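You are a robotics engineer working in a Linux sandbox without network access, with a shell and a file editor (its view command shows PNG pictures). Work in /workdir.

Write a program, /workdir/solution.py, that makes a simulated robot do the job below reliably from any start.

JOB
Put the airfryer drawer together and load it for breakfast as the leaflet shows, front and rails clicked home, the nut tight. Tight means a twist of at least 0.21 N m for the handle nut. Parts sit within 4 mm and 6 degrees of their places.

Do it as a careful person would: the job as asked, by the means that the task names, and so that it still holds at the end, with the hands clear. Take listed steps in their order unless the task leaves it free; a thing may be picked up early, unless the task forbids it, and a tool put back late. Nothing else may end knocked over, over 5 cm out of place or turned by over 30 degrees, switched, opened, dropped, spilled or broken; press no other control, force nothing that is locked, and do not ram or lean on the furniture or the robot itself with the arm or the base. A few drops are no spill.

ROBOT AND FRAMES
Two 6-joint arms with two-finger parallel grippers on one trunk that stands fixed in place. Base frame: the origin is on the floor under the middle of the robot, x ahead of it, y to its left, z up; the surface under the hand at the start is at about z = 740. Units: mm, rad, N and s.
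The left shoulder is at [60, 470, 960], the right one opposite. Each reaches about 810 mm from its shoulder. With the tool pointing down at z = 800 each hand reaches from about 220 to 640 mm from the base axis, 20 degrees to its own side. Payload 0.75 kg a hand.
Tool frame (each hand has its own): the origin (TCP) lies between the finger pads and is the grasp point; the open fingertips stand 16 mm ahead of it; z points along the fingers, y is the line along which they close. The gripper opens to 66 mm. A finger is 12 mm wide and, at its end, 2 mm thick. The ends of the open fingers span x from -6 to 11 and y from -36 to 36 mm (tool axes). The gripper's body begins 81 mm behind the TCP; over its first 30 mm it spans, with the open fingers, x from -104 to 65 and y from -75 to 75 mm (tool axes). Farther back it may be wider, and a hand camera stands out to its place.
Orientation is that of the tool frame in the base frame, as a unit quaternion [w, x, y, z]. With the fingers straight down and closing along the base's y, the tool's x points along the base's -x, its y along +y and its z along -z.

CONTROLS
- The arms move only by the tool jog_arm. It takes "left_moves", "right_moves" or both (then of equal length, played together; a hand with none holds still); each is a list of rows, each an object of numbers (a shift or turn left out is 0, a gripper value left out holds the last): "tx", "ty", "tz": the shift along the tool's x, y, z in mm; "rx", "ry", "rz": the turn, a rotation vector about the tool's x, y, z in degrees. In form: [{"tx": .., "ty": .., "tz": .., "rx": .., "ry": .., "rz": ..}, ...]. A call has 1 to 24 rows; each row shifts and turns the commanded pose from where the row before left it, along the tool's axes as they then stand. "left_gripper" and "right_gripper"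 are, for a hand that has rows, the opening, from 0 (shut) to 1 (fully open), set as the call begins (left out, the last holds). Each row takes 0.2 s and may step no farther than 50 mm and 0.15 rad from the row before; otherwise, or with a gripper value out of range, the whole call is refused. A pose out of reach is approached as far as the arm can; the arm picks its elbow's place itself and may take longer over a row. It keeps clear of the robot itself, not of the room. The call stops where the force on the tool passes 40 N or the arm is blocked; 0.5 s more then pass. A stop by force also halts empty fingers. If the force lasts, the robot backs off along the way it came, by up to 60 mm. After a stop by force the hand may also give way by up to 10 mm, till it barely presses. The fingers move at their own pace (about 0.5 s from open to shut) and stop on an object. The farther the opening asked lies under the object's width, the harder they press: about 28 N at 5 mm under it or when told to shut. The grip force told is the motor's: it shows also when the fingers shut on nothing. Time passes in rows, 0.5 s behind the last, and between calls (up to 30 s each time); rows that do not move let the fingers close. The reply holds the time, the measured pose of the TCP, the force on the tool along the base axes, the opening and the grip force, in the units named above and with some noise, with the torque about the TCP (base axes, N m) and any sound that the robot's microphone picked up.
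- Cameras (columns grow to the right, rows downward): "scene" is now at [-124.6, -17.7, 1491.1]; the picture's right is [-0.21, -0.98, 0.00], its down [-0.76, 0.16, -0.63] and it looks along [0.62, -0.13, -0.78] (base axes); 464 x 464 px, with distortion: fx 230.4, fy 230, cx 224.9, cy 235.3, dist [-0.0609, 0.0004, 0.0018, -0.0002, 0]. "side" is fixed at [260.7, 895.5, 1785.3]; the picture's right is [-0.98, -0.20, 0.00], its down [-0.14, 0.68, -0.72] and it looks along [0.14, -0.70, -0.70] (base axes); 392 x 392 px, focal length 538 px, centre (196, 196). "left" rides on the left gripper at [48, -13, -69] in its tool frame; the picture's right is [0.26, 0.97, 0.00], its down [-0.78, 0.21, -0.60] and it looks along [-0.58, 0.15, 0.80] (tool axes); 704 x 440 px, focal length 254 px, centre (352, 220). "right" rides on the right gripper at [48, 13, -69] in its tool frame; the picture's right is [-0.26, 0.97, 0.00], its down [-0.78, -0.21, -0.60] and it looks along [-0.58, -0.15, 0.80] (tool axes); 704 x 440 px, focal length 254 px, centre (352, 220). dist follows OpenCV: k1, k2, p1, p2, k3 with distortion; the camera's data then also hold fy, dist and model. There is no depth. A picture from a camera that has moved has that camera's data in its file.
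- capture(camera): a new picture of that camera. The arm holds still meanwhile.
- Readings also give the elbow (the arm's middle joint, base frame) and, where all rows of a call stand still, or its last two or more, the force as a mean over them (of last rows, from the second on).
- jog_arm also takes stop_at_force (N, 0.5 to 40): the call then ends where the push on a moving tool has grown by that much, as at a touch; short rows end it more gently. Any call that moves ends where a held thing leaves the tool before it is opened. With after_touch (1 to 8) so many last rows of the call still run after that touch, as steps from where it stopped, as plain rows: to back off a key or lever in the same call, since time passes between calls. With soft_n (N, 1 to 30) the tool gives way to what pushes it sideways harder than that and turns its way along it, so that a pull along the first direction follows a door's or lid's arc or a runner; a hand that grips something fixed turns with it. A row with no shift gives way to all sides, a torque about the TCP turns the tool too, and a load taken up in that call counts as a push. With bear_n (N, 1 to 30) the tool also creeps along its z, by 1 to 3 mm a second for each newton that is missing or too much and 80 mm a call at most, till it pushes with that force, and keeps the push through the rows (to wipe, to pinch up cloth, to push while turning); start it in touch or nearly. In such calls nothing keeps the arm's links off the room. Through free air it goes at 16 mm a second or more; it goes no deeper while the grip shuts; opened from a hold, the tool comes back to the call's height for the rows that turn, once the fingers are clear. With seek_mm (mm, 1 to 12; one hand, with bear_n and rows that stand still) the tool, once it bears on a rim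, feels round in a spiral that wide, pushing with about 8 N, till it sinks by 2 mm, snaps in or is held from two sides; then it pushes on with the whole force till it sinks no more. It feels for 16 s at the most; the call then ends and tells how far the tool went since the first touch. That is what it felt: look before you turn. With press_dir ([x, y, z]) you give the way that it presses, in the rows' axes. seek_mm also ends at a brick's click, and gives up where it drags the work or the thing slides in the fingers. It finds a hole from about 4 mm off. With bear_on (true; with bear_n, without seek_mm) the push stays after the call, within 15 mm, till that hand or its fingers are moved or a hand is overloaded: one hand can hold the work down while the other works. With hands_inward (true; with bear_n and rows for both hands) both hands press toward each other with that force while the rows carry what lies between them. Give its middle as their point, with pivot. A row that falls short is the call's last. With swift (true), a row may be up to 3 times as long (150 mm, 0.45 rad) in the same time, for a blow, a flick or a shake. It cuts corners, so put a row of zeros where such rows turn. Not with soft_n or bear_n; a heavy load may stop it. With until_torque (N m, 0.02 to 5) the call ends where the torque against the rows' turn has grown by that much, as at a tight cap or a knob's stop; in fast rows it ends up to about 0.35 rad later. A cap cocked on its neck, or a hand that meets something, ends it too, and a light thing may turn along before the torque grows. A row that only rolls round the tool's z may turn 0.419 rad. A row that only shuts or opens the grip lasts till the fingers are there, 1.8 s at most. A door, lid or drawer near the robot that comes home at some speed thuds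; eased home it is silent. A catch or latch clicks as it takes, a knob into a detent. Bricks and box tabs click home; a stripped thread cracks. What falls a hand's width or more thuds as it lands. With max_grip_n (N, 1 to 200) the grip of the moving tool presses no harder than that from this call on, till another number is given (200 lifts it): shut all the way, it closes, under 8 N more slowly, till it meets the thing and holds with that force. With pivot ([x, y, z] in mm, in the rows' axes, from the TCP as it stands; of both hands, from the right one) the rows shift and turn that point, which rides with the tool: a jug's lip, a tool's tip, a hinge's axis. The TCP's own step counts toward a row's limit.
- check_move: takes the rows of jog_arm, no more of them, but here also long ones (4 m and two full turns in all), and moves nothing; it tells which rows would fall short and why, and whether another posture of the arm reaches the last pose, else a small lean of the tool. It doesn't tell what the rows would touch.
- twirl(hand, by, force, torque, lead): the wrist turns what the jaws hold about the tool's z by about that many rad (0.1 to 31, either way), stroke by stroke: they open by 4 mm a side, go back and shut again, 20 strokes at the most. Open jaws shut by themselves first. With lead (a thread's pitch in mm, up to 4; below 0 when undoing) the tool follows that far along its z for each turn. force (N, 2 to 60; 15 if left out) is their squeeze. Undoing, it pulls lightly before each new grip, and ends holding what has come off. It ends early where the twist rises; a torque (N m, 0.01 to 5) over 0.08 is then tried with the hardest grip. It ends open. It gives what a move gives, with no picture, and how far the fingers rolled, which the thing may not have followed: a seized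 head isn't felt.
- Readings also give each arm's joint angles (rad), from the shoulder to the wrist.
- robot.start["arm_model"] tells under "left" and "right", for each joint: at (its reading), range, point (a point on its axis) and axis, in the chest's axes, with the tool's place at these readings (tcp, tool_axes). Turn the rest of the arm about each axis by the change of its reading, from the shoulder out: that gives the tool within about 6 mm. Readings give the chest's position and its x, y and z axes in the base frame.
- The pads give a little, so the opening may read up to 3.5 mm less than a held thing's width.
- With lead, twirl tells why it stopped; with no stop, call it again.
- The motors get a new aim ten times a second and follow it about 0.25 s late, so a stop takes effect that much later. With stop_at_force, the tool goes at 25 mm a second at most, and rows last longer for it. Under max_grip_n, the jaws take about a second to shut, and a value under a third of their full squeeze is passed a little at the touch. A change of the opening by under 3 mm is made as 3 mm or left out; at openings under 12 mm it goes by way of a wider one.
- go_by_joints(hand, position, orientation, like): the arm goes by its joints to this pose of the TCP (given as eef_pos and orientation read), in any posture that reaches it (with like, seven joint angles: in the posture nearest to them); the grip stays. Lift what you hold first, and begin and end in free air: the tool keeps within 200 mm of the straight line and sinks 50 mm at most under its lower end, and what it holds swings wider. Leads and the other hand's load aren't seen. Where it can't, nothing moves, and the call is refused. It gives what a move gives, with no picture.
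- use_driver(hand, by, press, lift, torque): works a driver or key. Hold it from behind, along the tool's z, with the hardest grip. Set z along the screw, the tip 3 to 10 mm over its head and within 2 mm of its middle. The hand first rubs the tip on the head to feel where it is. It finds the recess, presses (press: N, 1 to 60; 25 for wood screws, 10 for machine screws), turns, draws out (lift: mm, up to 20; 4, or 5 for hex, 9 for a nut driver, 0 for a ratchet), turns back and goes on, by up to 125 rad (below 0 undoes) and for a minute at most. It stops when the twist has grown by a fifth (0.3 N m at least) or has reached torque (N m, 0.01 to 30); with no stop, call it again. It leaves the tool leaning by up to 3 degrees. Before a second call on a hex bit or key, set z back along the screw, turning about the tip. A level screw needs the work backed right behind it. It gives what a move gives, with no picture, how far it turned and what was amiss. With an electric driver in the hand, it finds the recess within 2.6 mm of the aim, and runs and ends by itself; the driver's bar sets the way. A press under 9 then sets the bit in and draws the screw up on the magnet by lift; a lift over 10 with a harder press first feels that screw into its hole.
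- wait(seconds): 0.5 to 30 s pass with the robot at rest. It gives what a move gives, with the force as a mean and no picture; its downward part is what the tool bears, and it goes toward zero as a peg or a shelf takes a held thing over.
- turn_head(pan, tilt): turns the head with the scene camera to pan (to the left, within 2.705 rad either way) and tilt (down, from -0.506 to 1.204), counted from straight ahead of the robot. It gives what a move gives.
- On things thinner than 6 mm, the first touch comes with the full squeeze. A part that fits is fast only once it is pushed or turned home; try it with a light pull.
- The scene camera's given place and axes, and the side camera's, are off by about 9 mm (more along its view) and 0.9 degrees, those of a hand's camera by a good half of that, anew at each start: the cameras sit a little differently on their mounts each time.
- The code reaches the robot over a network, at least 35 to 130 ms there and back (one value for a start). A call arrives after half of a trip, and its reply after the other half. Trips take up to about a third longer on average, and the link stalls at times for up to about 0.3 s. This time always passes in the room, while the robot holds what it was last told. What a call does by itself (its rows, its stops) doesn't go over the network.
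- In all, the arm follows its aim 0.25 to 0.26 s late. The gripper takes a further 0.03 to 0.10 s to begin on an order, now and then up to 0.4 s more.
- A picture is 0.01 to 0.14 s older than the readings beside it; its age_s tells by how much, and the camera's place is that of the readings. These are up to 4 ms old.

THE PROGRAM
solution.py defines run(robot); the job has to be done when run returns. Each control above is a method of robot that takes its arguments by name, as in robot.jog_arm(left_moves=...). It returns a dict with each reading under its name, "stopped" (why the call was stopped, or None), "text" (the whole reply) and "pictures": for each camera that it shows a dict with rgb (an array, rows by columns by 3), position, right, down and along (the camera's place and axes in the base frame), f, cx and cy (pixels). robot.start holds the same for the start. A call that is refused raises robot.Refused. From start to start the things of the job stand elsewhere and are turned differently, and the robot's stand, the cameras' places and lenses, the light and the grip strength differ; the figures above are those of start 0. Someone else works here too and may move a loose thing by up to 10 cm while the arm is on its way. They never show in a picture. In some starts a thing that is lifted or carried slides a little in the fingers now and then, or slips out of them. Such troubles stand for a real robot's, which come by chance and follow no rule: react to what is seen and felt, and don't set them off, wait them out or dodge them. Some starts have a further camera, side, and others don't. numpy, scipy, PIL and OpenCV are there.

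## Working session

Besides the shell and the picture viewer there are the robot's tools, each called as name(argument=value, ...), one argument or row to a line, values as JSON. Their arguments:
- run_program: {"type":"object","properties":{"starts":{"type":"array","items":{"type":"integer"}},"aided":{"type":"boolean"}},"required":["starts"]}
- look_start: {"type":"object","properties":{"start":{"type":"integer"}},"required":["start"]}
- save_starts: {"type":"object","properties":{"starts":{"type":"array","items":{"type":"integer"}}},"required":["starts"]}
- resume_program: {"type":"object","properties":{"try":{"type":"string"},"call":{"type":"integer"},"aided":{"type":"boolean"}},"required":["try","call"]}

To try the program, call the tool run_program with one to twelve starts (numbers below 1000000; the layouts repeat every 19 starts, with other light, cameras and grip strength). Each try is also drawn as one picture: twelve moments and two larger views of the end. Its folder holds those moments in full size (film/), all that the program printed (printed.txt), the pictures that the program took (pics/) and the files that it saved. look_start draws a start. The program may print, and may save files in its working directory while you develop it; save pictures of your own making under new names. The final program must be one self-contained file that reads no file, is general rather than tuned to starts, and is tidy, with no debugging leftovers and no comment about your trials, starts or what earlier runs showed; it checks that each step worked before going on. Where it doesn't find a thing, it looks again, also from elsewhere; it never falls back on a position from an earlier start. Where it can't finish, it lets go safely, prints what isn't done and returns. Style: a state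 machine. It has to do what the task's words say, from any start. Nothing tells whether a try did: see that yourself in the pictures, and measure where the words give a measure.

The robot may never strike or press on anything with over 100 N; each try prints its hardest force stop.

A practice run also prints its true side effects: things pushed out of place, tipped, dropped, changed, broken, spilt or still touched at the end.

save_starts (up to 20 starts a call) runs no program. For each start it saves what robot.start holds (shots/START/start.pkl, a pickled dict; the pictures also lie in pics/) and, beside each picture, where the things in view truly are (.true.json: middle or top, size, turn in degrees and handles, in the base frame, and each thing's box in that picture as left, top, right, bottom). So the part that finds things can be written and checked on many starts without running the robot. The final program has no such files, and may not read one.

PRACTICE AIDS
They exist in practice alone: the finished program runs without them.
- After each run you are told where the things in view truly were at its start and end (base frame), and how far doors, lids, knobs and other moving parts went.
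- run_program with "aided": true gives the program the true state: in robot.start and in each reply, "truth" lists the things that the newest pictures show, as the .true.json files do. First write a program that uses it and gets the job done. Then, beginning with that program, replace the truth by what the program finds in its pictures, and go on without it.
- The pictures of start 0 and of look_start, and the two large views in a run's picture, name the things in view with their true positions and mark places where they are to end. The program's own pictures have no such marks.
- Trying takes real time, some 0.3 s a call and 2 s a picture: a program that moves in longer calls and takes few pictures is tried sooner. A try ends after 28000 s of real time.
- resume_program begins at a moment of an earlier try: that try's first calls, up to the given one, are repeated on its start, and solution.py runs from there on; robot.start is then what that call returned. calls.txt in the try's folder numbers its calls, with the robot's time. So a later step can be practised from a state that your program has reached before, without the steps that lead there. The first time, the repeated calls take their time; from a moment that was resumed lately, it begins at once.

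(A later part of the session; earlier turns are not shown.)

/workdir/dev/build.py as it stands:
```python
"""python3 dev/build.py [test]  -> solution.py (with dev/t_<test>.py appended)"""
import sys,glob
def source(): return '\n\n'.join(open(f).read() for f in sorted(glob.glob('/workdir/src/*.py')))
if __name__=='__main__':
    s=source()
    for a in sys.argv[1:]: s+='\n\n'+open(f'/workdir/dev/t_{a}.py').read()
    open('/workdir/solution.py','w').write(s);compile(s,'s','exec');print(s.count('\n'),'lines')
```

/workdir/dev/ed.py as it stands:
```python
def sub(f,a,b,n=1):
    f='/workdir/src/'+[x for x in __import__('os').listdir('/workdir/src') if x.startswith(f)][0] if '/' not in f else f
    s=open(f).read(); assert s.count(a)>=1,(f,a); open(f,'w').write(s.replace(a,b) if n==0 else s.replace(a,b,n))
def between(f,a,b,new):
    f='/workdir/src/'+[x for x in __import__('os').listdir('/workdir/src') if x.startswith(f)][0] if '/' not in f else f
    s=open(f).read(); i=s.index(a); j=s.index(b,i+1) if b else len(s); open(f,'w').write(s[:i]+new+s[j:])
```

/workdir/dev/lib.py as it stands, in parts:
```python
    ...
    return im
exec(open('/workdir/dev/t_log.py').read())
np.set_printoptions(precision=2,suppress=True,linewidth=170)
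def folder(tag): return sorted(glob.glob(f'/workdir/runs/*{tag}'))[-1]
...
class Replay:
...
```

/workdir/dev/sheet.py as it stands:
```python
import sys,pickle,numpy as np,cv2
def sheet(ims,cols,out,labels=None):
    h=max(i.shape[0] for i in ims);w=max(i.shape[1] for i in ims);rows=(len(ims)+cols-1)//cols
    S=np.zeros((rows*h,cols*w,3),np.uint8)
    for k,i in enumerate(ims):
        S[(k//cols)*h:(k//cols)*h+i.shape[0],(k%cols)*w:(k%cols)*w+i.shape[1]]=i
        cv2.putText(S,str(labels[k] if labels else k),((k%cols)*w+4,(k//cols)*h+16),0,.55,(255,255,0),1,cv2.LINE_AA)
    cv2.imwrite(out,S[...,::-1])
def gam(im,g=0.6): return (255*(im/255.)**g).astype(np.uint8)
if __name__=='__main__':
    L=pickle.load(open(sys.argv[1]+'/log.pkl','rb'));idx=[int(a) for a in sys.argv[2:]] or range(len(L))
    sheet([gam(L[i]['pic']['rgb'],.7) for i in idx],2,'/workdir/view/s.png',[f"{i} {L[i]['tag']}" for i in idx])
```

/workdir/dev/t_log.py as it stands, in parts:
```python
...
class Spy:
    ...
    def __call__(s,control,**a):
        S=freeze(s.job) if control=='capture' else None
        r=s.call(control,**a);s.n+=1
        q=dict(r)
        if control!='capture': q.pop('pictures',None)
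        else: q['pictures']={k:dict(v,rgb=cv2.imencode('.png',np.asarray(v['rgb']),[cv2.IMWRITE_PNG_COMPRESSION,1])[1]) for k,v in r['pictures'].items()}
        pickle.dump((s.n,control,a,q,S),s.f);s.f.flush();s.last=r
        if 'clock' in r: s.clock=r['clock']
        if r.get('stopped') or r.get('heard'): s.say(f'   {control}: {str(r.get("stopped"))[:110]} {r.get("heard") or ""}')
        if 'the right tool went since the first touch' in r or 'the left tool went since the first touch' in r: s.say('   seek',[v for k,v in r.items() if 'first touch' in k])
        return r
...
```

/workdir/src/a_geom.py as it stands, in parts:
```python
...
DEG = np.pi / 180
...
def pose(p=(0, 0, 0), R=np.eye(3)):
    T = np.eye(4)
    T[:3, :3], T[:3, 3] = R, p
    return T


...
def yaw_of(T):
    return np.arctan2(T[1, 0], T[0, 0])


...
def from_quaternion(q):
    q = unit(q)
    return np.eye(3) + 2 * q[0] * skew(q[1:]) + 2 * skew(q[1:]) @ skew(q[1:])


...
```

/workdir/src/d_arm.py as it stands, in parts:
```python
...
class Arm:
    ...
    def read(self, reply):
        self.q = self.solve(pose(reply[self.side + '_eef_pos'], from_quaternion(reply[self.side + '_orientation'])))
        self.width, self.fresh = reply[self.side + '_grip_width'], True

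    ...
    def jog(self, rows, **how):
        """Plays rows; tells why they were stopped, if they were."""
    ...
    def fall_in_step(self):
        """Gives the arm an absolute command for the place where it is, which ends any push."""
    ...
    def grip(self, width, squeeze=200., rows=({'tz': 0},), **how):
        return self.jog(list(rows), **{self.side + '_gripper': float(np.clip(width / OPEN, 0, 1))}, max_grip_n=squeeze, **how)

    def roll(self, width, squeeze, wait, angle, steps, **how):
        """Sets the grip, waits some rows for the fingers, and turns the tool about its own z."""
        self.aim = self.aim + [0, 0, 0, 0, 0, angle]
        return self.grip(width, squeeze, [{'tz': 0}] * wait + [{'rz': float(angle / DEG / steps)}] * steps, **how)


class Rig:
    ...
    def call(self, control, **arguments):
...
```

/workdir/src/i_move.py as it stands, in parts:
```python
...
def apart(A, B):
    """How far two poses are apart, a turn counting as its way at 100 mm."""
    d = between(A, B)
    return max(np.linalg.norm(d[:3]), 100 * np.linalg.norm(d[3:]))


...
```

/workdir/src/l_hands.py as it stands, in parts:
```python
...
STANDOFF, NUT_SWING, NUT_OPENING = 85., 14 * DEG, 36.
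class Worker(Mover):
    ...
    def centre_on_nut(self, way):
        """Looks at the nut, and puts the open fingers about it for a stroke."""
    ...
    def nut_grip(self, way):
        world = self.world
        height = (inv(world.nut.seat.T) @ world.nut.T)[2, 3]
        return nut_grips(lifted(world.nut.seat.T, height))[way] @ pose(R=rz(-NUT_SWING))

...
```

View /workdir/view/s.png

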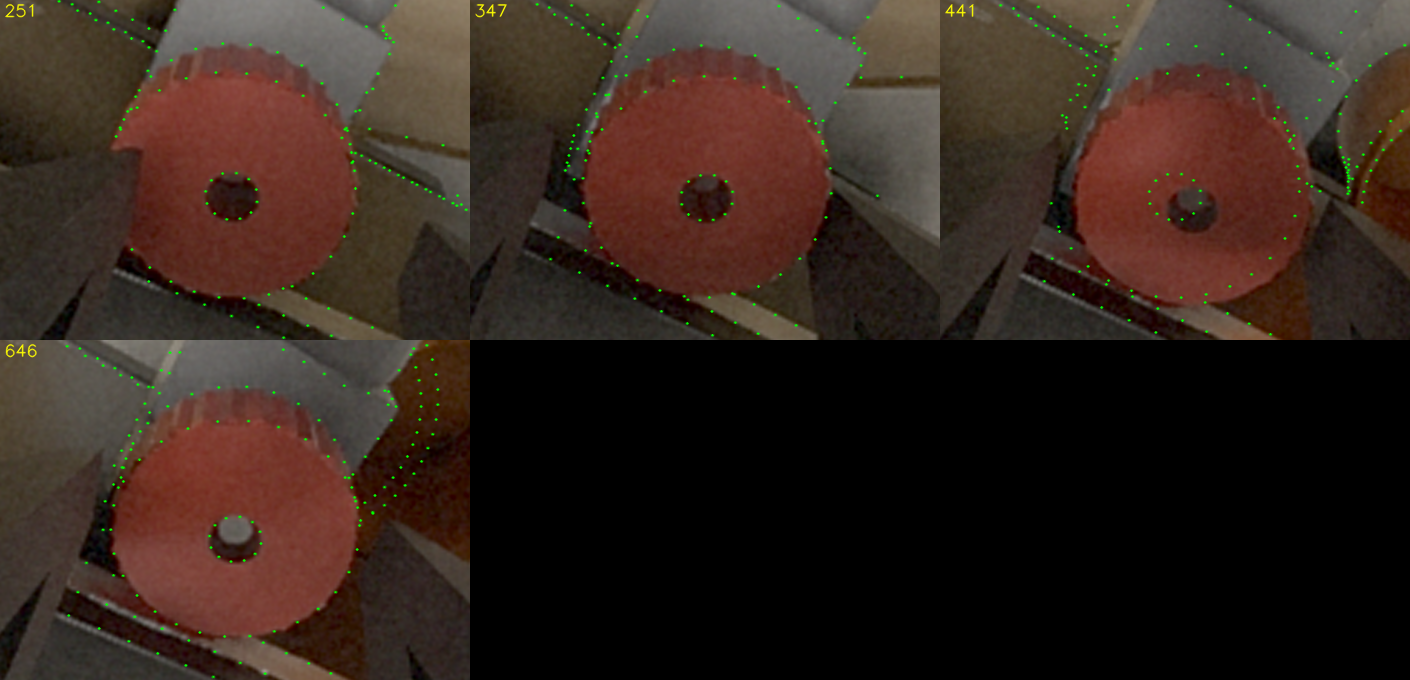

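```bash
cd /workdir/dev; export OMP_NUM_THREADS=1 OPENBLAS_NUM_THREADS=1 PYTHONPATH=.:$PYTHONPATH; cat > tmp.py <<'E'
from lib import *
def show(tag,a,b):
  R=Replay(tag)
  for e in R.log:
    if a<=e[0]<b:
        r=e[3];side='left' if 'left_moves' in e[2] else 'right'
        if e[1]!='jog_arm': print(e[0],e[1]);continue
        rows=e[2][side+'_moves']
        T=pose(r[side+'_eef_pos'],from_quaternion(r[side+'_orientation']))
        print(e[0],len(rows),'rz',round(sum(x.get('rz',0) for x in rows),1),np.array(r[side+'_eef_pos']),'yaw %.1f'%(yaw_of(T)/DEG),'w',r[side+'_grip_width'],'f',r[side+'_grip_force'],np.array(r[side+'_wrist_force']),np.array(r[side+'_wrist_torque']),r['stopped'] or '')
show('028_start205',266,296)
print();show('028_start205',483,496)
E
python3 tmp.py; grep -n "tighten" ../runs/028_start208/trace.txt
```

```text
266 capture
267 5 rz 1.8 [294.8  37.4 841.6] yaw -177.3 w 36.1 f 1.8 [ 3.4 -9.8 -1.4] [ 0.03 -0.06  0.14] 
268 6 rz -0.1 [295.3  38.9 845.9] yaw -177.3 w 36.1 f 1.5 [ 2.8 -8.6 -2.2] [-0.19  0.02  0.14] 
269 5 rz -0.1 [298.1  39.3 850.1] yaw -177.2 w 35.7 f 0.3 [  5.2 -11.7  -0.8] [0.11 0.07 0.12] 
270 4 rz -0.4 [298.4  39.5 851.5] yaw -177.2 w 35.7 f 0.7 [ 1.2 -4.9 -1.6] [ 0.11  0.   -0.03] 
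271 7 rz 28.0 [298.3  40.3 851.6] yaw 155.6 w 27.7 f 12.9 [ 0.8 -2.  -0.1] [-0.19  0.06  0.2 ] 
272 4 rz -28.0 [301.1  41.2 851.8] yaw -177.5 w 35.7 f 0.1 [ 2.7 -4.7 -1.8] [-0.02 -0.07 -0.15] 
273 7 rz 28.0 [301.   41.6 851.8] yaw 156.0 w 27.7 f 12.9 [-0.3 -1.  -0.3] [-0.1   0.07  0.22] 
274 4 rz -28.0 [301.4  41.8 851.8] yaw -177.7 w 35.7 f 0.0 [ 2.1 -4.4 -1.5] [ 0.08 -0.02 -0.18] 
275 7 rz 28.0 [301.5  42.1 851.9] yaw 155.5 w 27.7 f 16.2 [-2.2 -0.7  0.8] [-0.13 -0.18  0.22] 
276 4 rz -28.0 [301.   42.6 851.8] yaw -177.4 w 35.7 f 0.2 [-1.3  1.3 -2.1] [-0.05 -0.11 -0.14] 
277 7 rz 28.0 [300.6  42.3 851.9] yaw 156.1 w 28.1 f 12.6 [ 0.8 -3.5 -0.7] [ 0.2  -0.01  0.14] 
278 4 rz -28.0 [301.   42.2 852.1] yaw -177.4 w 36.1 f 0.0 [-1.   3.  -2.4] [-0.08 -0.07 -0.11] 
279 7 rz 28.0 [300.7  41.6 852.4] yaw 155.8 w 28.1 f 13.2 [ 0.1 -2.5 -0.4] [ 0.02 -0.17  0.17] 
280 4 rz -28.0 [301.1  41.5 852.5] yaw -177.6 w 36.1 f 0.1 [ 3.4 -5.9 -1.3] [ 0.1  -0.04 -0.12] 
281 capture
282 5 rz 3.2 [301.9  47.9 855. ] yaw -179.9 w 36.5 f 0.5 [ 4.1 -8.1 -1.1] [-0.08  0.07  0.05] 
283 4 rz -0.0 [301.4  48.5 854.8] yaw -179.9 w 36.5 f 1.8 [ 0.3 -3.8 -1.4] [0.03 0.   0.06] 
284 4 rz 0.0 [300.9  49.  853.5] yaw 179.9 w 36.9 f 2.2 [ 1.2 -4.2 -2. ] [-0.19  0.05 -0.03] 
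285 7 rz 28.0 [299.7  48.3 853.7] yaw 152.7 w 28.1 f 12.1 [ 3.1 -7.7  0.3] [-0.09  0.16  0.18] 
286 4 rz -28.0 [300.9  51.  853.2] yaw 179.4 w 36.5 f 0.1 [ 2.5 -3.8 -0.6] [-0.08  0.01 -0.07] 
287 7 rz 28.0 [300.7  49.6 853.3] yaw 152.5 w 28.5 f 12.5 [ 0.4 -3.  -1.5] [-0.17 -0.06  0.2 ] 
288 4 rz -28.0 [300.5  51.  853.4] yaw 179.0 w 36.5 f 0.2 [-0.9  0.4 -0.5] [ 0.04 -0.07 -0.21] 
289 7 rz 28.0 [300.   50.6 853.3] yaw 152.9 w 28.5 f 12.4 [ 2.  -4.1  0.1] [0.11 0.08 0.17] 
290 4 rz -28.0 [300.6  51.6 853.2] yaw 179.2 w 36.5 f 0.1 [-0.3  1.  -0.8] [-0.1   0.03 -0.08] 
291 7 rz 28.0 [300.7  51.4 853.2] yaw 152.7 w 28.5 f 12.8 [-2.1  0.6  0.1] [0.06 0.03 0.15] 
292 4 rz -28.0 [300.8  51.9 853.3] yaw 179.3 w 36.5 f 0.2 [ 0.4 -0.3 -0.8] [ 0.11  0.01 -0.16] 
293 7 rz 28.0 [301.   50.9 853.3] yaw 152.9 w 28.5 f 12.7 [ 1.8 -5.8 -0.1] [0.11 0.12 0.16] 
294 4 rz -28.0 [301.5  52.2 853.1] yaw 179.4 w 36.5 f 0.0 [ 2.1 -2.6 -1.2] [ 0.13 -0.01 -0.16] 
295 capture

483 capture
484 4 rz 0.7 [324.1 157.  848.6] yaw 151.0 w 36.1 f 0.2 [-2.8  2.3 -1.8] [-0.07 -0.12  0.1 ] 
485 7 rz 28.0 [322.4 154.4 848.7] yaw 123.4 w 27.7 f 13.1 [-3.2  0.1  0. ] [-0.18  0.02  0.33] 
486 4 rz -28.0 [324.8 156.2 848.6] yaw 150.3 w 35.7 f 0.0 [0.2 0.2 0.1] [ 0.08  0.04 -0.11] 
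487 7 rz 28.0 [322.9 154.5 849. ] yaw 123.6 w 27.7 f 13.4 [-3.1  1.   0.5] [-0.1  -0.11  0.22] 
488 4 rz -28.0 [325.1 156.1 848.9] yaw 149.8 w 35.7 f 0.0 [ 1.9 -3.6 -1.2] [ 0.14  0.01 -0.17] 
489 7 rz 28.0 [323.5 155.  849.1] yaw 123.7 w 27.7 f 12.7 [ 0.9 -3.2  0.1] [-0.06  0.    0.3 ] 
490 4 rz -28.0 [325.  156.1 849.2] yaw 150.0 w 35.7 f 0.0 [ 0.4 -1.7 -2.3] [-0.02 -0.09 -0.16] 
491 7 rz 28.0 [323.2 155.2 849. ] yaw 123.7 w 27.7 f 13.8 [ 0.2 -1.3 -1. ] [-0.1  -0.01  0.25] 
492 4 rz -28.0 [324.5 155.8 849.4] yaw 149.8 w 35.7 f 0.0 [ 0.5 -1.  -0.6] [ 0.03 -0.07 -0.16] 
493 7 rz 28.0 [323.7 155.2 849.4] yaw 123.4 w 27.7 f 13.2 [-2.1  0.2 -0.1] [-0.07 -0.09  0.22] 
494 4 rz -28.0 [325.3 156.4 849.2] yaw 150.3 w 35.7 f 0.0 [ 1.7 -1.9 -0.6] [ 0.03  0.09 -0.11] 
495 capture
142:[323] == tighten  (666 s, real 610, cpu 84)
```

```bash
cd /workdir/dev; export OMP_NUM_THREADS=1 OPENBLAS_NUM_THREADS=1 PYTHONPATH=.:$PYTHONPATH; cat > nutlog.py <<'E'
from lib import *
def show(tag,a,b):
  R=Replay(tag)
  for e in R.log:
    if a<=e[0]<b:
        r=e[3];side='left' if 'left_moves' in e[2] else 'right'
        if e[1]=='capture':
            d={t['name']:t for t in r.get('truth',[])}
            print(e[0],''.join(f" {k.split()[-1]} {d[k]['centre']} y{d[k]['yaw']} t{d[k]['tilt']}" for k in ('fryer pan','handle nut','drawer handle') if k in d));continue
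        if e[1]!='jog_arm' or e[2].get('until_torque',0)<float(sys.argv[4]) : continue
        rows=e[2][side+'_moves']
        T=pose(r[side+'_eef_pos'],from_quaternion(r[side+'_orientation']))
        print('   ',e[0],e[2]['until_torque'],'yaw %.1f'%(yaw_of(T)/DEG),'w',r[side+'_grip_width'],'f',r[side+'_grip_force'],r[side+'_wrist_torque'][2],(r['stopped'] or '')[:18])
show(sys.argv[1],int(sys.argv[2]),int(sys.argv[3]))
E
python3 nutlog.py 028_start208 330 640 .2
```

```text
330  pan [387.0, 26.0, 789.0] y-180.0 t0 nut [265.0, 26.0, 835.0] y172.0 t0 handle [231.0, 25.0, 810.0] y-179.0 t6
336  pan [387.0, 26.0, 789.0] y-180.0 t0 nut [265.0, 26.0, 835.0] y172.0 t0 handle [231.0, 25.0, 810.0] y-179.0 t6
349  pan [386.0, 27.0, 789.0] y180.0 t0 nut [265.0, 28.0, 834.0] y35.0 t0 handle [230.0, 27.0, 810.0] y-180.0 t6
360  pan [386.0, 27.0, 789.0] y180.0 t0 nut [265.0, 27.0, 834.0] y-103.0 t0 handle [230.0, 27.0, 810.0] y180.0 t6
371  pan [386.0, 27.0, 789.0] y180.0 t0 nut [265.0, 27.0, 833.0] y122.0 t0 handle [230.0, 26.0, 810.0] y-180.0 t6
385  pan [385.0, 27.0, 789.0] y180.0 t0 nut [264.0, 27.0, 833.0] y-17.0 t0 handle [229.0, 27.0, 810.0] y179.0 t6
398  pan [385.0, 27.0, 789.0] y180.0 t0 nut [263.0, 28.0, 833.0] y-151.0 t0 handle [228.0, 27.0, 810.0] y-180.0 t6
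410  pan [385.0, 27.0, 789.0] y180.0 t0 nut [263.0, 28.0, 832.0] y70.0 t0 handle [228.0, 28.0, 810.0] y179.0 t6
425  pan [384.0, 28.0, 789.0] y179.0 t0 nut [262.0, 29.0, 832.0] y-66.0 t0 handle [228.0, 29.0, 810.0] y179.0 t6
439  pan [383.0, 27.0, 789.0] y179.0 t0 nut [262.0, 28.0, 831.0] y155.0 t0 handle [227.0, 28.0, 810.0] y180.0 t6
454  pan [382.0, 29.0, 789.0] y179.0 t0 nut [260.0, 31.0, 831.0] y18.0 t0 handle [226.0, 31.0, 810.0] y178.0 t6
467  pan [381.0, 29.0, 789.0] y178.0 t0 nut [260.0, 33.0, 831.0] y-119.0 t0 handle [225.0, 33.0, 810.0] y178.0 t6
482  pan [381.0, 29.0, 789.0] y178.0 t0 nut [260.0, 33.0, 830.0] y104.0 t0 handle [225.0, 33.0, 810.0] y178.0 t5
495  pan [381.0, 30.0, 789.0] y178.0 t0 nut [259.0, 34.0, 830.0] y-30.0 t0 handle [225.0, 34.0, 811.0] y179.0 t4
509  pan [381.0, 31.0, 789.0] y178.0 t0 nut [259.0, 36.0, 830.0] y-168.0 t0 handle [224.0, 35.0, 811.0] y180.0 t3
521  pan [381.0, 31.0, 789.0] y177.0 t0 nut [259.0, 37.0, 829.0] y58.0 t0 handle [224.0, 36.0, 811.0] y-180.0 t2
534  pan [380.0, 32.0, 789.0] y177.0 t0 nut [259.0, 37.0, 829.0] y-81.0 t0 handle [224.0, 36.0, 812.0] y-180.0 t1
547  pan [380.0, 32.0, 789.0] y177.0 t0 nut [259.0, 39.0, 828.0] y151.0 t0 handle [224.0, 38.0, 812.0] y180.0 t0
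552  pan [380.0, 32.0, 789.0] y177.0 t0 nut [259.0, 38.0, 829.0] y150.0 t0 handle [224.0, 37.0, 812.0] y-180.0 t0
561  pan [380.0, 32.0, 789.0] y177.0 t0 nut [259.0, 38.0, 828.0] y152.0 t0 handle [224.0, 37.0, 812.0] y-180.0 t0
    565 0.34 yaw 162.2 w 27.6 f 29.0 0.24 
567  pan [380.0, 32.0, 789.0] y177.0 t0 nut [259.0, 38.0, 828.0] y125.0 t0 handle [224.0, 37.0, 812.0] y180.0 t0
    570 0.34 yaw 162.2 w 27.9 f 28.9 0.33 
572  pan [380.0, 32.0, 789.0] y177.0 t0 nut [259.0, 39.0, 828.0] y97.0 t0 handle [224.0, 38.0, 812.0] y180.0 t0
    573 0.34 yaw 162.4 w 27.4 f 29.0 0.38 
575  pan [380.0, 33.0, 789.0] y177.0 t0 nut [259.0, 39.0, 828.0] y89.0 t0 handle [224.0, 39.0, 812.0] y180.0 t0
    576 0.34 yaw -172.6 w 27.6 f 28.9 -0.16 stopped in row 8 (
578  pan [380.0, 32.0, 789.0] y177.0 t0 nut [259.0, 39.0, 828.0] y89.0 t0 handle [224.0, 39.0, 812.0] y180.0 t0
581  pan [380.0, 32.0, 789.0] y177.0 t0 nut [259.0, 39.0, 828.0] y89.0 t0 handle [224.0, 39.0, 812.0] y180.0 t0
    582 0.34 yaw -174.9 w 27.7 f 28.9 -0.25 stopped in row 8 (
584  pan [380.0, 33.0, 789.0] y177.0 t0 nut [259.0, 40.0, 828.0] y89.0 t0 handle [224.0, 39.0, 812.0] y180.0 t0
587  pan [380.0, 33.0, 789.0] y177.0 t0 nut [259.0, 40.0, 828.0] y89.0 t0 handle [224.0, 39.0, 812.0] y180.0 t0
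    588 0.25 yaw 161.5 w 27.4 f 28.9 0.4 
592  pan [380.0, 33.0, 789.0] y176.0 t0 nut [259.0, 40.0, 828.0] y61.0 t0 handle [224.0, 40.0, 812.0] y179.0 t0
594  pan [380.0, 33.0, 789.0] y176.0 t0 nut [259.0, 40.0, 828.0] y61.0 t0 handle [224.0, 40.0, 812.0] y179.0 t0
599  pan [380.0, 33.0, 789.0] y176.0 t0 nut [259.0, 40.0, 828.0] y60.0 t0 handle [224.0, 40.0, 812.0] y179.0 t0
    602 0.34 yaw -173.9 w 27.7 f 28.9 -0.21 stopped in row 8 (
604  pan [380.0, 33.0, 789.0] y176.0 t0 nut [259.0, 41.0, 828.0] y60.0 t0 handle [224.0, 40.0, 812.0] y179.0 t0
607  pan [380.0, 33.0, 789.0] y176.0 t0 nut [259.0, 41.0, 828.0] y60.0 t0 handle [224.0, 40.0, 812.0] y179.0 t0
    608 0.34 yaw 172.4 w 27.7 f 28.8 -0.21 stopped in row 13 
610  pan [380.0, 34.0, 789.0] y176.0 t0 nut [259.0, 42.0, 828.0] y45.0 t0 handle [224.0, 42.0, 812.0] y179.0 t0
615  pan [380.0, 34.0, 789.0] y176.0 t0 nut [259.0, 42.0, 828.0] y45.0 t0 handle [224.0, 42.0, 812.0] y179.0 t0
    618 0.34 yaw 160.7 w 27.3 f 29.1 0.33 
620  pan [380.0, 35.0, 789.0] y175.0 t0 nut [259.0, 45.0, 828.0] y28.0 t0 handle [224.0, 45.0, 812.0] y178.0 t0
    623 0.34 yaw -174.7 w 27.6 f 29.2 -0.22 stopped in row 8 (
625  pan [380.0, 35.0, 789.0] y175.0 t0 nut [259.0, 45.0, 828.0] y28.0 t0 handle [224.0, 46.0, 812.0] y178.0 t0
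628  pan [380.0, 35.0, 789.0] y175.0 t0 nut [259.0, 45.0, 828.0] y28.0 t0 handle [224.0, 46.0, 812.0] y178.0 t0
    629 0.34 yaw -175.1 w 27.7 f 29.0 -0.22 stopped in row 8 (
631  pan [380.0, 35.0, 789.0] y175.0 t0 nut [259.0, 46.0, 828.0] y28.0 t0 handle [224.0, 46.0, 812.0] y178.0 t0
635  pan [380.0, 35.0, 789.0] y175.0 t0 nut [259.0, 46.0, 828.0] y28.0 t0 handle [224.0, 46.0, 812.0] y178.0 t0
    636 0.25 yaw -174.7 w 27.6 f 29.0 -0.21 stopped in row 8 (
638  pan [380.0, 35.0, 789.0] y175.0 t0 nut [259.0, 46.0, 828.0] y28.0 t0 handle [224.0, 46.0, 812.0] y178.0 t0
```

```bash
cd /workdir/dev; export OMP_NUM_THREADS=1 OPENBLAS_NUM_THREADS=1 PYTHONPATH=.:$PYTHONPATH; cat > mkstate.py <<'E'
"""mkstate.py tag n: writes the state before capture n as state_{n-1}.pk and sets resume.txt"""
from lib import *
tag,n=sys.argv[1],int(sys.argv[2]);R=Replay(tag)
e=[e for e in R.log if e[0]==n and e[1]=='capture'][0]
open(folder(tag)+f'/state_{n-1}.pk','wb').write(e[4]);open('resume.txt','w').write(f'{folder(tag).split("/")[-1]} {n-1}')
E
python3 mkstate.py 028_start208 547; cat resume.txt; cat > exp.py <<'E'
def when(job,name,spy): return True
def experiment(job,spy):
    w=job.world;worker=min(job.workers.values(),key=lambda m:np.linalg.norm(m.hand.T[:3,3]-w.nut.middle));arm=worker.arm;s=arm.side
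    way=min((0,1),key=lambda k:apart(worker.hand.T,worker.nut_grip(k)))
    def truth():
        d={t['name']:t for t in spy.last['truth']};return f"nut y{d['handle nut']['yaw']} pan y{d['fryer pan']['yaw']} {d['fryer pan']['centre'][:2]}"
    for k in range(9):
        worker.centre_on_nut(way);print(truth())
        arm.grip(0,200.,[{'tz':0}]*3);out=[]
        for j in range(7):
            arm.aim=arm.aim+[0,0,0,0,0,4*DEG];arm.jog([{'rz':2.}]*2+[{'tz':0}]*4)
            r=spy.last;out.append(f"{r[s+'_wrist_torque'][2]:.2f}/{(arm.aim[5]-r[s+'_joint angles'][6]*arm.sign)*1000:.0f}")
        print('  ',' '.join(out),r.get('heard') or '')
        arm.roll(NUT_OPENING,200.,3,-28*DEG,2)
    print(spy.last['text'][-900:])
E
cd ..; python3 dev/build.py log
```

```text
028_start208 5462742 lines
```

resume_program(
  try="028_start208",
  call=546,
  aided=true,
)

```text
start 208: the program ran to its end; ended at 1277 s after 112 calls; force stops 0; side effects: none; picture: runs/034_start208/film.png
truly, at the start (base frame, mm): fryer pan middle [530.0, 47.0, 789.0], turned -175.0 degrees; drawer handle middle [379.0, -145.0, 757.0], turned 75.0 degrees; crisper plate middle [532.0, 285.0, 773.0], turned 74.0 degrees; teal egg mould middle [322.0, 217.0, 768.0], turned -106.0 degrees; orange egg mould middle [278.0, 443.0, 768.0], turned -2.0 degrees; orange egg mould middle [429.0, 483.0, 765.0], turned -144.0 degrees; teal egg mould middle [349.0, 426.0, 768.0], turned -89.0 degrees; sausage spit middle [440.0, -263.0, 763.0], turned -89.0 degrees; sausage spit middle [441.0, -303.0, 763.0], turned -89.0 degrees; sausage spit middle [441.0, -343.0, 763.0], turned -89.0 degrees; sausage spit middle [442.0, -383.0, 763.0], turned -89.0 degrees; drawer front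 middle [503.0, -161.0, 790.0], turned -89.0 degrees; handle nut middle [310.0, -140.0, 755.0], turned -89.0 degrees; notched rail middle [365.0, 41.0, 761.0], turned -89.0 degrees; notched rail middle [313.0, 40.0, 761.0], turned -89.0 degrees; white kitchen board middle [440.0, 22.0, 755.0], turned -89.0 degrees
truly, at the end (base frame, mm): fryer pan middle [381.0, 35.0, 789.0], turned 174.0 degrees; drawer handle middle [225.0, 48.0, 812.0], turned 177.0 degrees; crisper plate middle [533.0, 285.0, 773.0], turned 74.0 degrees; teal egg mould middle [323.0, 218.0, 768.0], turned -106.0 degrees; orange egg mould middle [279.0, 443.0, 768.0], turned -2.0 degrees; orange egg mould middle [430.0, 486.0, 765.0], turned -145.0 degrees; teal egg mould middle [350.0, 426.0, 768.0], turned -89.0 degrees; sausage spit middle [440.0, -263.0, 763.0], turned -89.0 degrees; sausage spit middle [441.0, -303.0, 763.0], turned -89.0 degrees; sausage spit middle [441.0, -343.0, 763.0], turned -89.0 degrees; sausage spit middle [442.0, -383.0, 763.0], turned -89.0 degrees; drawer front middle [272.0, 46.0, 800.0], turned 174.0 degrees; handle nut middle [260.0, 47.0, 828.0], turned 97.0 degrees; notched rail middle [588.0, -295.0, 761.0], turned -86.0 degrees; notched rail middle [384.0, 273.0, 761.0], turned -80.0 degrees; white kitchen board middle [440.0, 22.0, 755.0], turned -89.0 degrees
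nut y151.0 pan y177.0 [380.0, 32.0]
   0.19/8 0.42/19 0.43/21 0.41/19 0.15/1 0.22/13 0.14/5 
nut y133.0 pan y177.0 [380.0, 33.0]
   0.28/9 0.18/9 0.30/14 0.43/16 0.41/17 0.46/12 0.49/14 
nut y132.0 pan y177.0 [381.0, 33.0]
   0.24/15 0.23/11 0.20/13 0.42/19 0.51/21 0.48/16 0.51/18 
nut y130.0 pan y177.0 [381.0, 32.0]
   0.26/7 0.25/10 0.12/5 0.33/15 0.47/16 0.51/17 0.53/19 
nut y129.0 pan y176.0 [381.0, 33.0]
   0.39/18 0.26/6 0.25/13 0.23/10 0.45/14 0.46/9 0.47/16 
nut y127.0 pan y176.0 [381.0, 33.0]
   0.40/20 0.18/5 0.23/13 0.27/8 0.22/3 0.38/22 0.45/20 
nut y123.0 pan y175.0 [380.0, 34.0]
   0.17/7 0.16/6 0.22/5 0.26/9 0.24/16 0.17/6 0.21/7 
nut y99.0 pan y175.0 [380.0, 35.0]
   0.32/16 0.31/11 0.16/8 0.26/10 0.47/22 0.50/21 0.49/14 
nut y98.0 pan y174.0 [381.0, 36.0]
   0.35/20 0.24/6 0.10/9 0.27/9 0.56/20 0.45/12 0.49/19 
clock: 1276.7
left_eef_pos: [257.0, 42.5, 846.7]
left_orientation: [-0.005, -0.047, 0.999, -0.021]
left_wrist_force: [-1.4, 1.8, 0.6]
left_wrist_torque: [0.02, 0.06, -0.06]
left_grip_width: 35.8
left_grip_force: 0.1
left_joint angles: [1.127, 0.522, 0.0, 1.552, 0.031, 1.035, 1.208]
left_elbow: [146.1, 287.8, 1191.0]
right_eef_pos: [455.6, -419.2, 1140.0]
right_orientation: [0.639, -0.002, 0.769, 0.012]
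right_wrist_force: [0.3, 0.3, 0.9]
right_wrist_torque: [0.01, 0.01, 0.0]
right_grip_width: 59.2
right_grip_force: 0.0
right_joint angles: [0.229, -0.478, 0.0, 2.309, -1.899, 0.215, 1.96]
right_elbow: [-23.0, -489.1, 1254.0]
left joints allow a turn about the tool's z of: [4.189, -1.745]
chest position: [-0.0, 0.1, 959.9]
chest axes: [[1.0, 0.0, 0.0], [0.0, 1.0, 0.0], [0.0, 0.0, 1.0]]
head pan, tilt: [0.08, 0.962]
JUDGE 14/14 seen, worst 421.3 handle[-2  3  0]y3t0 plate[-114 -265   -4]y80t0 mould[  43 -140   -4]y0t0 mould[ 201 -359   -4]y0t0 mould[  55 -418   -6]y0t17
calls 658 clock 1277 real 161 cpu 9 troubles 0
```

```bash
cd /workdir/dev; cat > exp.py <<'E'
def when(job,name,spy): return True
def experiment(job,spy):
    w=job.world;worker=min(job.workers.values(),key=lambda m:np.linalg.norm(m.hand.T[:3,3]-w.nut.middle));arm=worker.arm;s=arm.side
    way=min((0,1),key=lambda k:apart(worker.hand.T,worker.nut_grip(k)))
    def truth():
        w.rig.call('capture',camera=s)
        d={t['name']:t for t in spy.last['truth']};return f"n{d['handle nut']['yaw']:.0f},h{d['drawer handle']['yaw']%360:.0f},p{d['fryer pan']['yaw']:.0f}"
    for k in range(6):
        worker.centre_on_nut(way);out=[truth()]
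        arm.grip(0,200.,[{'tz':0}]*3);out+=[truth()]
        for j in range(7):
            arm.aim=arm.aim+[0,0,0,0,0,4*DEG];arm.jog([{'rz':2.}]*2+[{'tz':0}]*4)
            r=spy.last;out.append(f"| {r[s+'_wrist_torque'][2]:.2f} w{r[s+'_grip_width']:.1f} "+truth())
        arm.grip(NUT_OPENING,200.,[{'tz':0}]*3);out+=['||',truth()]
        print(' '.join(out),r.get('heard') or '')
        arm.roll(NUT_OPENING,200.,0,-28*DEG,2)
E
cd ..; grep -rn "turn\|went" runs/028_start208/*.txt | grep -v trace | head -5; ls runs/028_start208 | grep -v state_
```

```text
calls.txt
film
film.png
log.pk
pics
printed.txt
solution.py
trace.txt
```

resume_program(
  try="028_start208",
  call=546,
  aided=true,
)

```text
start 208: the program ran to its end; ended at 1224 s after 136 calls; force stops 0; side effects: none; picture: runs/035_start208/film.png
truly, at the start (base frame, mm): fryer pan middle [530.0, 47.0, 789.0], turned -175.0 degrees; drawer handle middle [379.0, -145.0, 757.0], turned 75.0 degrees; crisper plate middle [532.0, 285.0, 773.0], turned 74.0 degrees; teal egg mould middle [322.0, 217.0, 768.0], turned -106.0 degrees; orange egg mould middle [278.0, 443.0, 768.0], turned -2.0 degrees; orange egg mould middle [429.0, 483.0, 765.0], turned -144.0 degrees; teal egg mould middle [349.0, 426.0, 768.0], turned -89.0 degrees; sausage spit middle [440.0, -263.0, 763.0], turned -89.0 degrees; sausage spit middle [441.0, -303.0, 763.0], turned -89.0 degrees; sausage spit middle [441.0, -343.0, 763.0], turned -89.0 degrees; sausage spit middle [442.0, -383.0, 763.0], turned -89.0 degrees; drawer front middle [503.0, -161.0, 790.0], turned -89.0 degrees; handle nut middle [310.0, -140.0, 755.0], turned -89.0 degrees; notched rail middle [365.0, 41.0, 761.0], turned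 -89.0 degrees; notched rail middle [313.0, 40.0, 761.0], turned -89.0 degrees; white kitchen board middle [440.0, 22.0, 755.0], turned -89.0 degrees
truly, at the end (base frame, mm): fryer pan middle [380.0, 37.0, 789.0], turned 174.0 degrees; drawer handle middle [225.0, 50.0, 812.0], turned 177.0 degrees; crisper plate middle [533.0, 285.0, 773.0], turned 74.0 degrees; teal egg mould middle [323.0, 218.0, 768.0], turned -106.0 degrees; orange egg mould middle [279.0, 443.0, 768.0], turned -2.0 degrees; orange egg mould middle [430.0, 486.0, 765.0], turned -145.0 degrees; teal egg mould middle [350.0, 426.0, 768.0], turned -89.0 degrees; sausage spit middle [440.0, -262.0, 763.0], turned -89.0 degrees; sausage spit middle [441.0, -302.0, 763.0], turned -89.0 degrees; sausage spit middle [441.0, -342.0, 763.0], turned -89.0 degrees; sausage spit middle [442.0, -382.0, 763.0], turned -89.0 degrees; drawer front middle [271.0, 48.0, 800.0], turned 174.0 degrees; handle nut middle [259.0, 49.0, 828.0], turned 98.0 degrees; notched rail middle [588.0, -295.0, 761.0], turned -86.0 degrees; notched rail middle [384.0, 273.0, 761.0], turned -80.0 degrees; white kitchen board middle [440.0, 22.0, 755.0], turned -89.0 degrees
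n151,h180,p177 n151,h180,p177 | 0.38 w27.6 n148,h180,p177 | 0.47 w27.7 n145,h180,p177 | 0.43 w27.9 n145,h180,p177 | 0.38 w28.1 n144,h180,p177 | 0.33 w28.1 n144,h180,p177 | 0.23 w28.0 n140,h180,p177 | 0.13 w28.0 n137,h180,p177 || n136,h180,p177 
n136,h180,p177 n137,h180,p177 | 0.13 w27.9 n133,h180,p177 | 0.22 w27.9 n130,h180,p177 | 0.26 w27.9 n127,h179,p177 | 0.20 w27.4 n127,h179,p177 | 0.43 w27.3 n127,h179,p176 | 0.44 w27.4 n127,h179,p176 | 0.44 w27.4 n127,h179,p176 || n127,h179,p176 
n127,h179,p176 n126,h179,p176 | 0.33 w28.1 n126,h179,p176 | 0.32 w28.0 n126,h179,p176 | 0.14 w27.9 n125,h179,p176 | 0.24 w27.9 n122,h179,p176 | 0.23 w27.9 n118,h179,p176 | 0.25 w27.9 n116,h179,p176 | 0.18 w27.4 n115,h179,p176 || n115,h179,p176 
n115,h179,p176 n115,h179,p176 | 0.40 w27.4 n115,h179,p176 | 0.34 w27.6 n114,h179,p176 | 0.41 w27.9 n113,h179,p176 | 0.40 w28.0 n112,h178,p176 | 0.38 w28.1 n112,h178,p175 | 0.33 w28.1 n110,h178,p175 | 0.30 w27.9 n110,h178,p175 || n110,h178,p175 
n110,h178,p175 n110,h178,p175 | 0.16 w27.4 n109,h178,p175 | 0.31 w27.4 n107,h178,p175 | 0.49 w27.4 n106,h178,p175 | 0.47 w27.7 n106,h178,p175 | 0.45 w27.9 n106,h178,p175 | 0.39 w28.1 n105,h178,p175 | 0.36 w28.0 n105,h178,p175 || n105,h178,p175 
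n105,h178,p175 n105,h178,p175 | 0.21 w27.7 n105,h178,p175 | 0.23 w27.4 n104,h178,p175 | 0.15 w27.4 n101,h178,p175 | 0.17 w27.4 n99,h177,p174 | 0.49 w27.4 n98,h177,p174 | 0.42 w27.7 n98,h177,p174 | 0.44 w28.0 n98,h177,p174 || n98,h177,p174 
JUDGE 14/14 seen, worst 421.8 handle[-3  3  0]y3t0 plate[-115 -263   -4]y80t0 mould[  42 -138   -4]y0t0 mould[ 199 -357   -4]y0t0 mould[  54 -416   -6]y0t18
calls 682 clock 1224 real 143 cpu 12 troubles 0
```

```bash
cd /workdir/dev; cat > exp.py <<'E'
def when(job,name,spy): return True
def experiment(job,spy):
    w=job.world;worker=min(job.workers.values(),key=lambda m:np.linalg.norm(m.hand.T[:3,3]-w.nut.middle));arm=worker.arm;s=arm.side
    way=min((0,1),key=lambda k:apart(worker.hand.T,worker.nut_grip(k)))
    def truth():
        r=[e for e in [spy.cap] if e][0]
        d={t['name']:t for t in r['truth']};return f"n{(d['handle nut']['yaw']-d['fryer pan']['yaw'])%360:.0f},p{d['fryer pan']['yaw']:.0f},z{d['handle nut']['centre'][2]:.0f}"
    look=worker.look
    def lk(): look();spy.cap=spy.last
    worker.look=lk
    out=[]
    for k in range(30):
        worker.centre_on_nut(way);out+=[truth()]
        arm.roll(0,200.,3,28*DEG,10);r=spy.last;out+=[f"({r[s+'_wrist_torque'][2]:.2f}{r.get('heard') or ''})"]
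        arm.roll(NUT_OPENING,200.,3,-28*DEG,2)
    print(' '.join(out))
    for k in range(3):
        worker.centre_on_nut(way);print(truth())
        r=w.rig.call('twirl',hand=s,by=.45,force=15,torque=.3,lead=1.)
        print([l for l in r['text'].split('\n') if not l.startswith(('left_e','right','chest','head','left_j','left_o'))])
        arm.aim=arm.q;arm.fall_in_step();arm.grip(NUT_OPENING)
    worker.centre_on_nut(way);print(truth())
E

```

```text
(no output)
```

resume_program(
  try="028_start208",
  call=546,
  aided=true,
)

```text
start 208: the program crashed; ended at 1090 s after 0 calls; force stops 0; side effects: fry handle is still touched; picture: runs/036_start208/film.png
truly, at the start (base frame, mm): fryer pan middle [530.0, 47.0, 789.0], turned -175.0 degrees; drawer handle middle [379.0, -145.0, 757.0], turned 75.0 degrees; crisper plate middle [532.0, 285.0, 773.0], turned 74.0 degrees; teal egg mould middle [322.0, 217.0, 768.0], turned -106.0 degrees; orange egg mould middle [278.0, 443.0, 768.0], turned -2.0 degrees; orange egg mould middle [429.0, 483.0, 765.0], turned -144.0 degrees; teal egg mould middle [349.0, 426.0, 768.0], turned -89.0 degrees; sausage spit middle [440.0, -263.0, 763.0], turned -89.0 degrees; sausage spit middle [441.0, -303.0, 763.0], turned -89.0 degrees; sausage spit middle [441.0, -343.0, 763.0], turned -89.0 degrees; sausage spit middle [442.0, -383.0, 763.0], turned -89.0 degrees; drawer front middle [503.0, -161.0, 790.0], turned -89.0 degrees; handle nut middle [310.0, -140.0, 755.0], turned -89.0 degrees; notched rail middle [365.0, 41.0, 761.0], turned -89.0 degrees; notched rail middle [313.0, 40.0, 761.0], turned -89.0 degrees; white kitchen board middle [440.0, 22.0, 755.0], turned -89.0 degrees
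truly, at the end (base frame, mm): fryer pan middle [380.0, 32.0, 789.0], turned 177.0 degrees; drawer handle middle [224.0, 38.0, 812.0], turned 180.0 degrees; crisper plate middle [533.0, 285.0, 773.0], turned 74.0 degrees; teal egg mould middle [323.0, 218.0, 768.0], turned -106.0 degrees; orange egg mould middle [278.0, 443.0, 768.0], turned -2.0 degrees; orange egg mould middle [430.0, 485.0, 765.0], turned -145.0 degrees; teal egg mould middle [350.0, 426.0, 768.0], turned -89.0 degrees; sausage spit middle [440.0, -262.0, 763.0], turned -89.0 degrees; sausage spit middle [441.0, -302.0, 763.0], turned -89.0 degrees; sausage spit middle [441.0, -342.0, 763.0], turned -89.0 degrees; sausage spit middle [442.0, -382.0, 763.0], turned -89.0 degrees; drawer front middle [271.0, 38.0, 800.0], turned 177.0 degrees; handle nut middle [259.0, 39.0, 828.0], turned 151.0 degrees; notched rail middle [588.0, -295.0, 761.0], turned -86.0 degrees; notched rail middle [384.0, 273.0, 761.0], turned -80.0 degrees; white kitchen board middle [440.0, 22.0, 755.0], turned -89.0 degrees
~~~^^
  File "<string>", line 9, in lk
  File "solution.py", line 2673, in new
    r=old(self,*a,**k);f(self,r,*a,**k);return r
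  File "solution.py", line 1989, in look
    self.picture = self.world.take(self.hand)
                   ~~~~~~~~~~~~~~~^^^^^^^^^^^
  File "solution.py", line 1074, in take
    data = self.rig.call('capture', camera=name)['pictures'][name]
           ~~~~~~~~~~~~~^^^^^^^^^^^^^^^^^^^^^^^^
  File "solution.py", line 2657, in __call__
    S=freeze(s.job) if control=='capture' else None
      ~~~~~~^^^^^^^
  File "solution.py", line 2626, in freeze
    P(f).dump(job);return f.getvalue()
    ~~~~~~~~~^^^^^
AttributeError: Can't get local object 'experiment.<locals>.lk'

Traceback (most recent call last):
  File "solution.py", line 2739, in run
    r=job.world.rig.call('capture',camera='scene')
  File "solution.py", line 2657, in __call__
    S=freeze(s.job) if control=='capture' else None
      ~~~~~~^^^^^^^
  File "solution.py", line 2626, in freeze
    P(f).dump(job);return f.getvalue()
    ~~~~~~~~~^^^^^
AttributeError: Can't get local object 'experiment.<locals>.lk'
```

```bash
cd /workdir/dev; python3 - <<'E'
from ed import *
sub('/workdir/dev/t_log.py',"s.f.flush();s.last=r","s.f.flush();s.last=r\n        if control=='capture': s.cap=r")
s=open('exp.py').read()
s=s.replace("""    look=worker.look
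    def lk(): look();spy.cap=spy.last
    worker.look=lk
""","")
open('exp.py','w').write(s)
E
cd ..; python3 dev/build.py log
```

```text
2743 lines
```

resume_program(
  try="028_start208",
  call=546,
  aided=true,
)

```text
start 208: the program ran to its end; ended at 1404 s after 164 calls; force stops 0; side effects: none; picture: runs/037_start208/film.png
truly, at the start (base frame, mm): fryer pan middle [530.0, 47.0, 789.0], turned -175.0 degrees; drawer handle middle [379.0, -145.0, 757.0], turned 75.0 degrees; crisper plate middle [532.0, 285.0, 773.0], turned 74.0 degrees; teal egg mould middle [322.0, 217.0, 768.0], turned -106.0 degrees; orange egg mould middle [278.0, 443.0, 768.0], turned -2.0 degrees; orange egg mould middle [429.0, 483.0, 765.0], turned -144.0 degrees; teal egg mould middle [349.0, 426.0, 768.0], turned -89.0 degrees; sausage spit middle [440.0, -263.0, 763.0], turned -89.0 degrees; sausage spit middle [441.0, -303.0, 763.0], turned -89.0 degrees; sausage spit middle [441.0, -343.0, 763.0], turned -89.0 degrees; sausage spit middle [442.0, -383.0, 763.0], turned -89.0 degrees; drawer front middle [503.0, -161.0, 790.0], turned -89.0 degrees; handle nut middle [310.0, -140.0, 755.0], turned -89.0 degrees; notched rail middle [365.0, 41.0, 761.0], turned -89.0 degrees; notched rail middle [313.0, 40.0, 761.0], turned -89.0 degrees; white kitchen board middle [440.0, 22.0, 755.0], turned -89.0 degrees
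truly, at the end (base frame, mm): fryer pan middle [381.0, 39.0, 789.0], turned 171.0 degrees; drawer handle middle [226.0, 60.0, 812.0], turned 174.0 degrees; crisper plate middle [533.0, 285.0, 773.0], turned 74.0 degrees; teal egg mould middle [323.0, 218.0, 768.0], turned -106.0 degrees; orange egg mould middle [279.0, 443.0, 768.0], turned -2.0 degrees; orange egg mould middle [430.0, 486.0, 765.0], turned -145.0 degrees; teal egg mould middle [350.0, 426.0, 768.0], turned -89.0 degrees; sausage spit middle [440.0, -263.0, 763.0], turned -89.0 degrees; sausage spit middle [441.0, -303.0, 763.0], turned -89.0 degrees; sausage spit middle [441.0, -343.0, 763.0], turned -89.0 degrees; sausage spit middle [442.0, -383.0, 763.0], turned -89.0 degrees; drawer front middle [273.0, 55.0, 800.0], turned 172.0 degrees; handle nut middle [261.0, 57.0, 828.0], turned 64.0 degrees; notched rail middle [588.0, -295.0, 761.0], turned -86.0 degrees; notched rail middle [384.0, 273.0, 761.0], turned -80.0 degrees; white kitchen board middle [440.0, 22.0, 755.0], turned -89.0 degrees
n334,p177,z828 (0.27) n317,p177,z828 (0.29) n300,p176,z828 (0.23) n300,p176,z828 (0.21) n298,p176,z828 (0.37) n272,p176,z828 (0.34) n271,p176,z828 (0.40) n270,p176,z828 (0.58) n255,p175,z828 (0.44) n254,p175,z828 (0.63) n253,p174,z828 (0.51) n253,p174,z828 (0.61) n253,p174,z828 (0.49) n253,p173,z828 (0.47) n253,p173,z828 (0.50) n253,p173,z828 (0.49) n253,p173,z828 (0.51) n253,p173,z828 (0.53) n253,p173,z828 (0.49) n253,p173,z828 (0.64) n253,p173,z828 (0.49) n253,p173,z828 (0.55) n253,p173,z828 (0.53) n253,p172,z828 (0.46) n253,p172,z828 (0.60) n253,p172,z828 (0.53) n252,p172,z828 (0.61) n253,p172,z828 (0.62) n252,p172,z828 (0.65) n252,p172,z828 (0.46)
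n252,p172,z828
['clock: 1360.4', 'left_wrist_force: [0.6, -3.6, 0.1]', 'left_mean force: [0.71, -1.34, -0.43]', 'left_wrist_torque: [0.18, 0.02, 0.05]', 'left_grip_width: 44.1', 'left_grip_force: 0.1', 'fingers rolled: 0.436', 'strokes: 2', 'stopped: the twist at the wrist rose to the torque asked for']
n252,p172,z828
['clock: 1380.7', 'left_wrist_force: [2.0, -5.1, -0.5]', 'left_mean force: [2.33, -4.94, -0.28]', 'left_wrist_torque: [0.14, -0.01, 0.06]', 'left_grip_width: 44.1', 'left_grip_force: 0.1', 'fingers rolled: 0.436', 'strokes: 2', 'stopped: the twist at the wrist rose to the torque asked for']
n252,p172,z828
['clock: 1399.0', 'left_wrist_force: [0.7, 2.3, -0.9]', 'left_mean force: [0.58, -1.12, -0.23]', 'left_wrist_torque: [-0.13, -0.03, -0.1]', 'left_grip_width: 44.2', 'left_grip_force: 0.0', 'fingers rolled: 0.454', 'strokes: 2']
n253,p171,z828
JUDGE 14/14 seen, worst 421.1 handle[-2  4  0]y3t0 plate[-100 -267   -4]y83t0 mould[  52 -132   -4]y0t0 mould[ 220 -347   -4]y0t0 mould[  78 -413   -6]y0t17
calls 710 clock 1404 real 191 cpu 17 troubles 0
```

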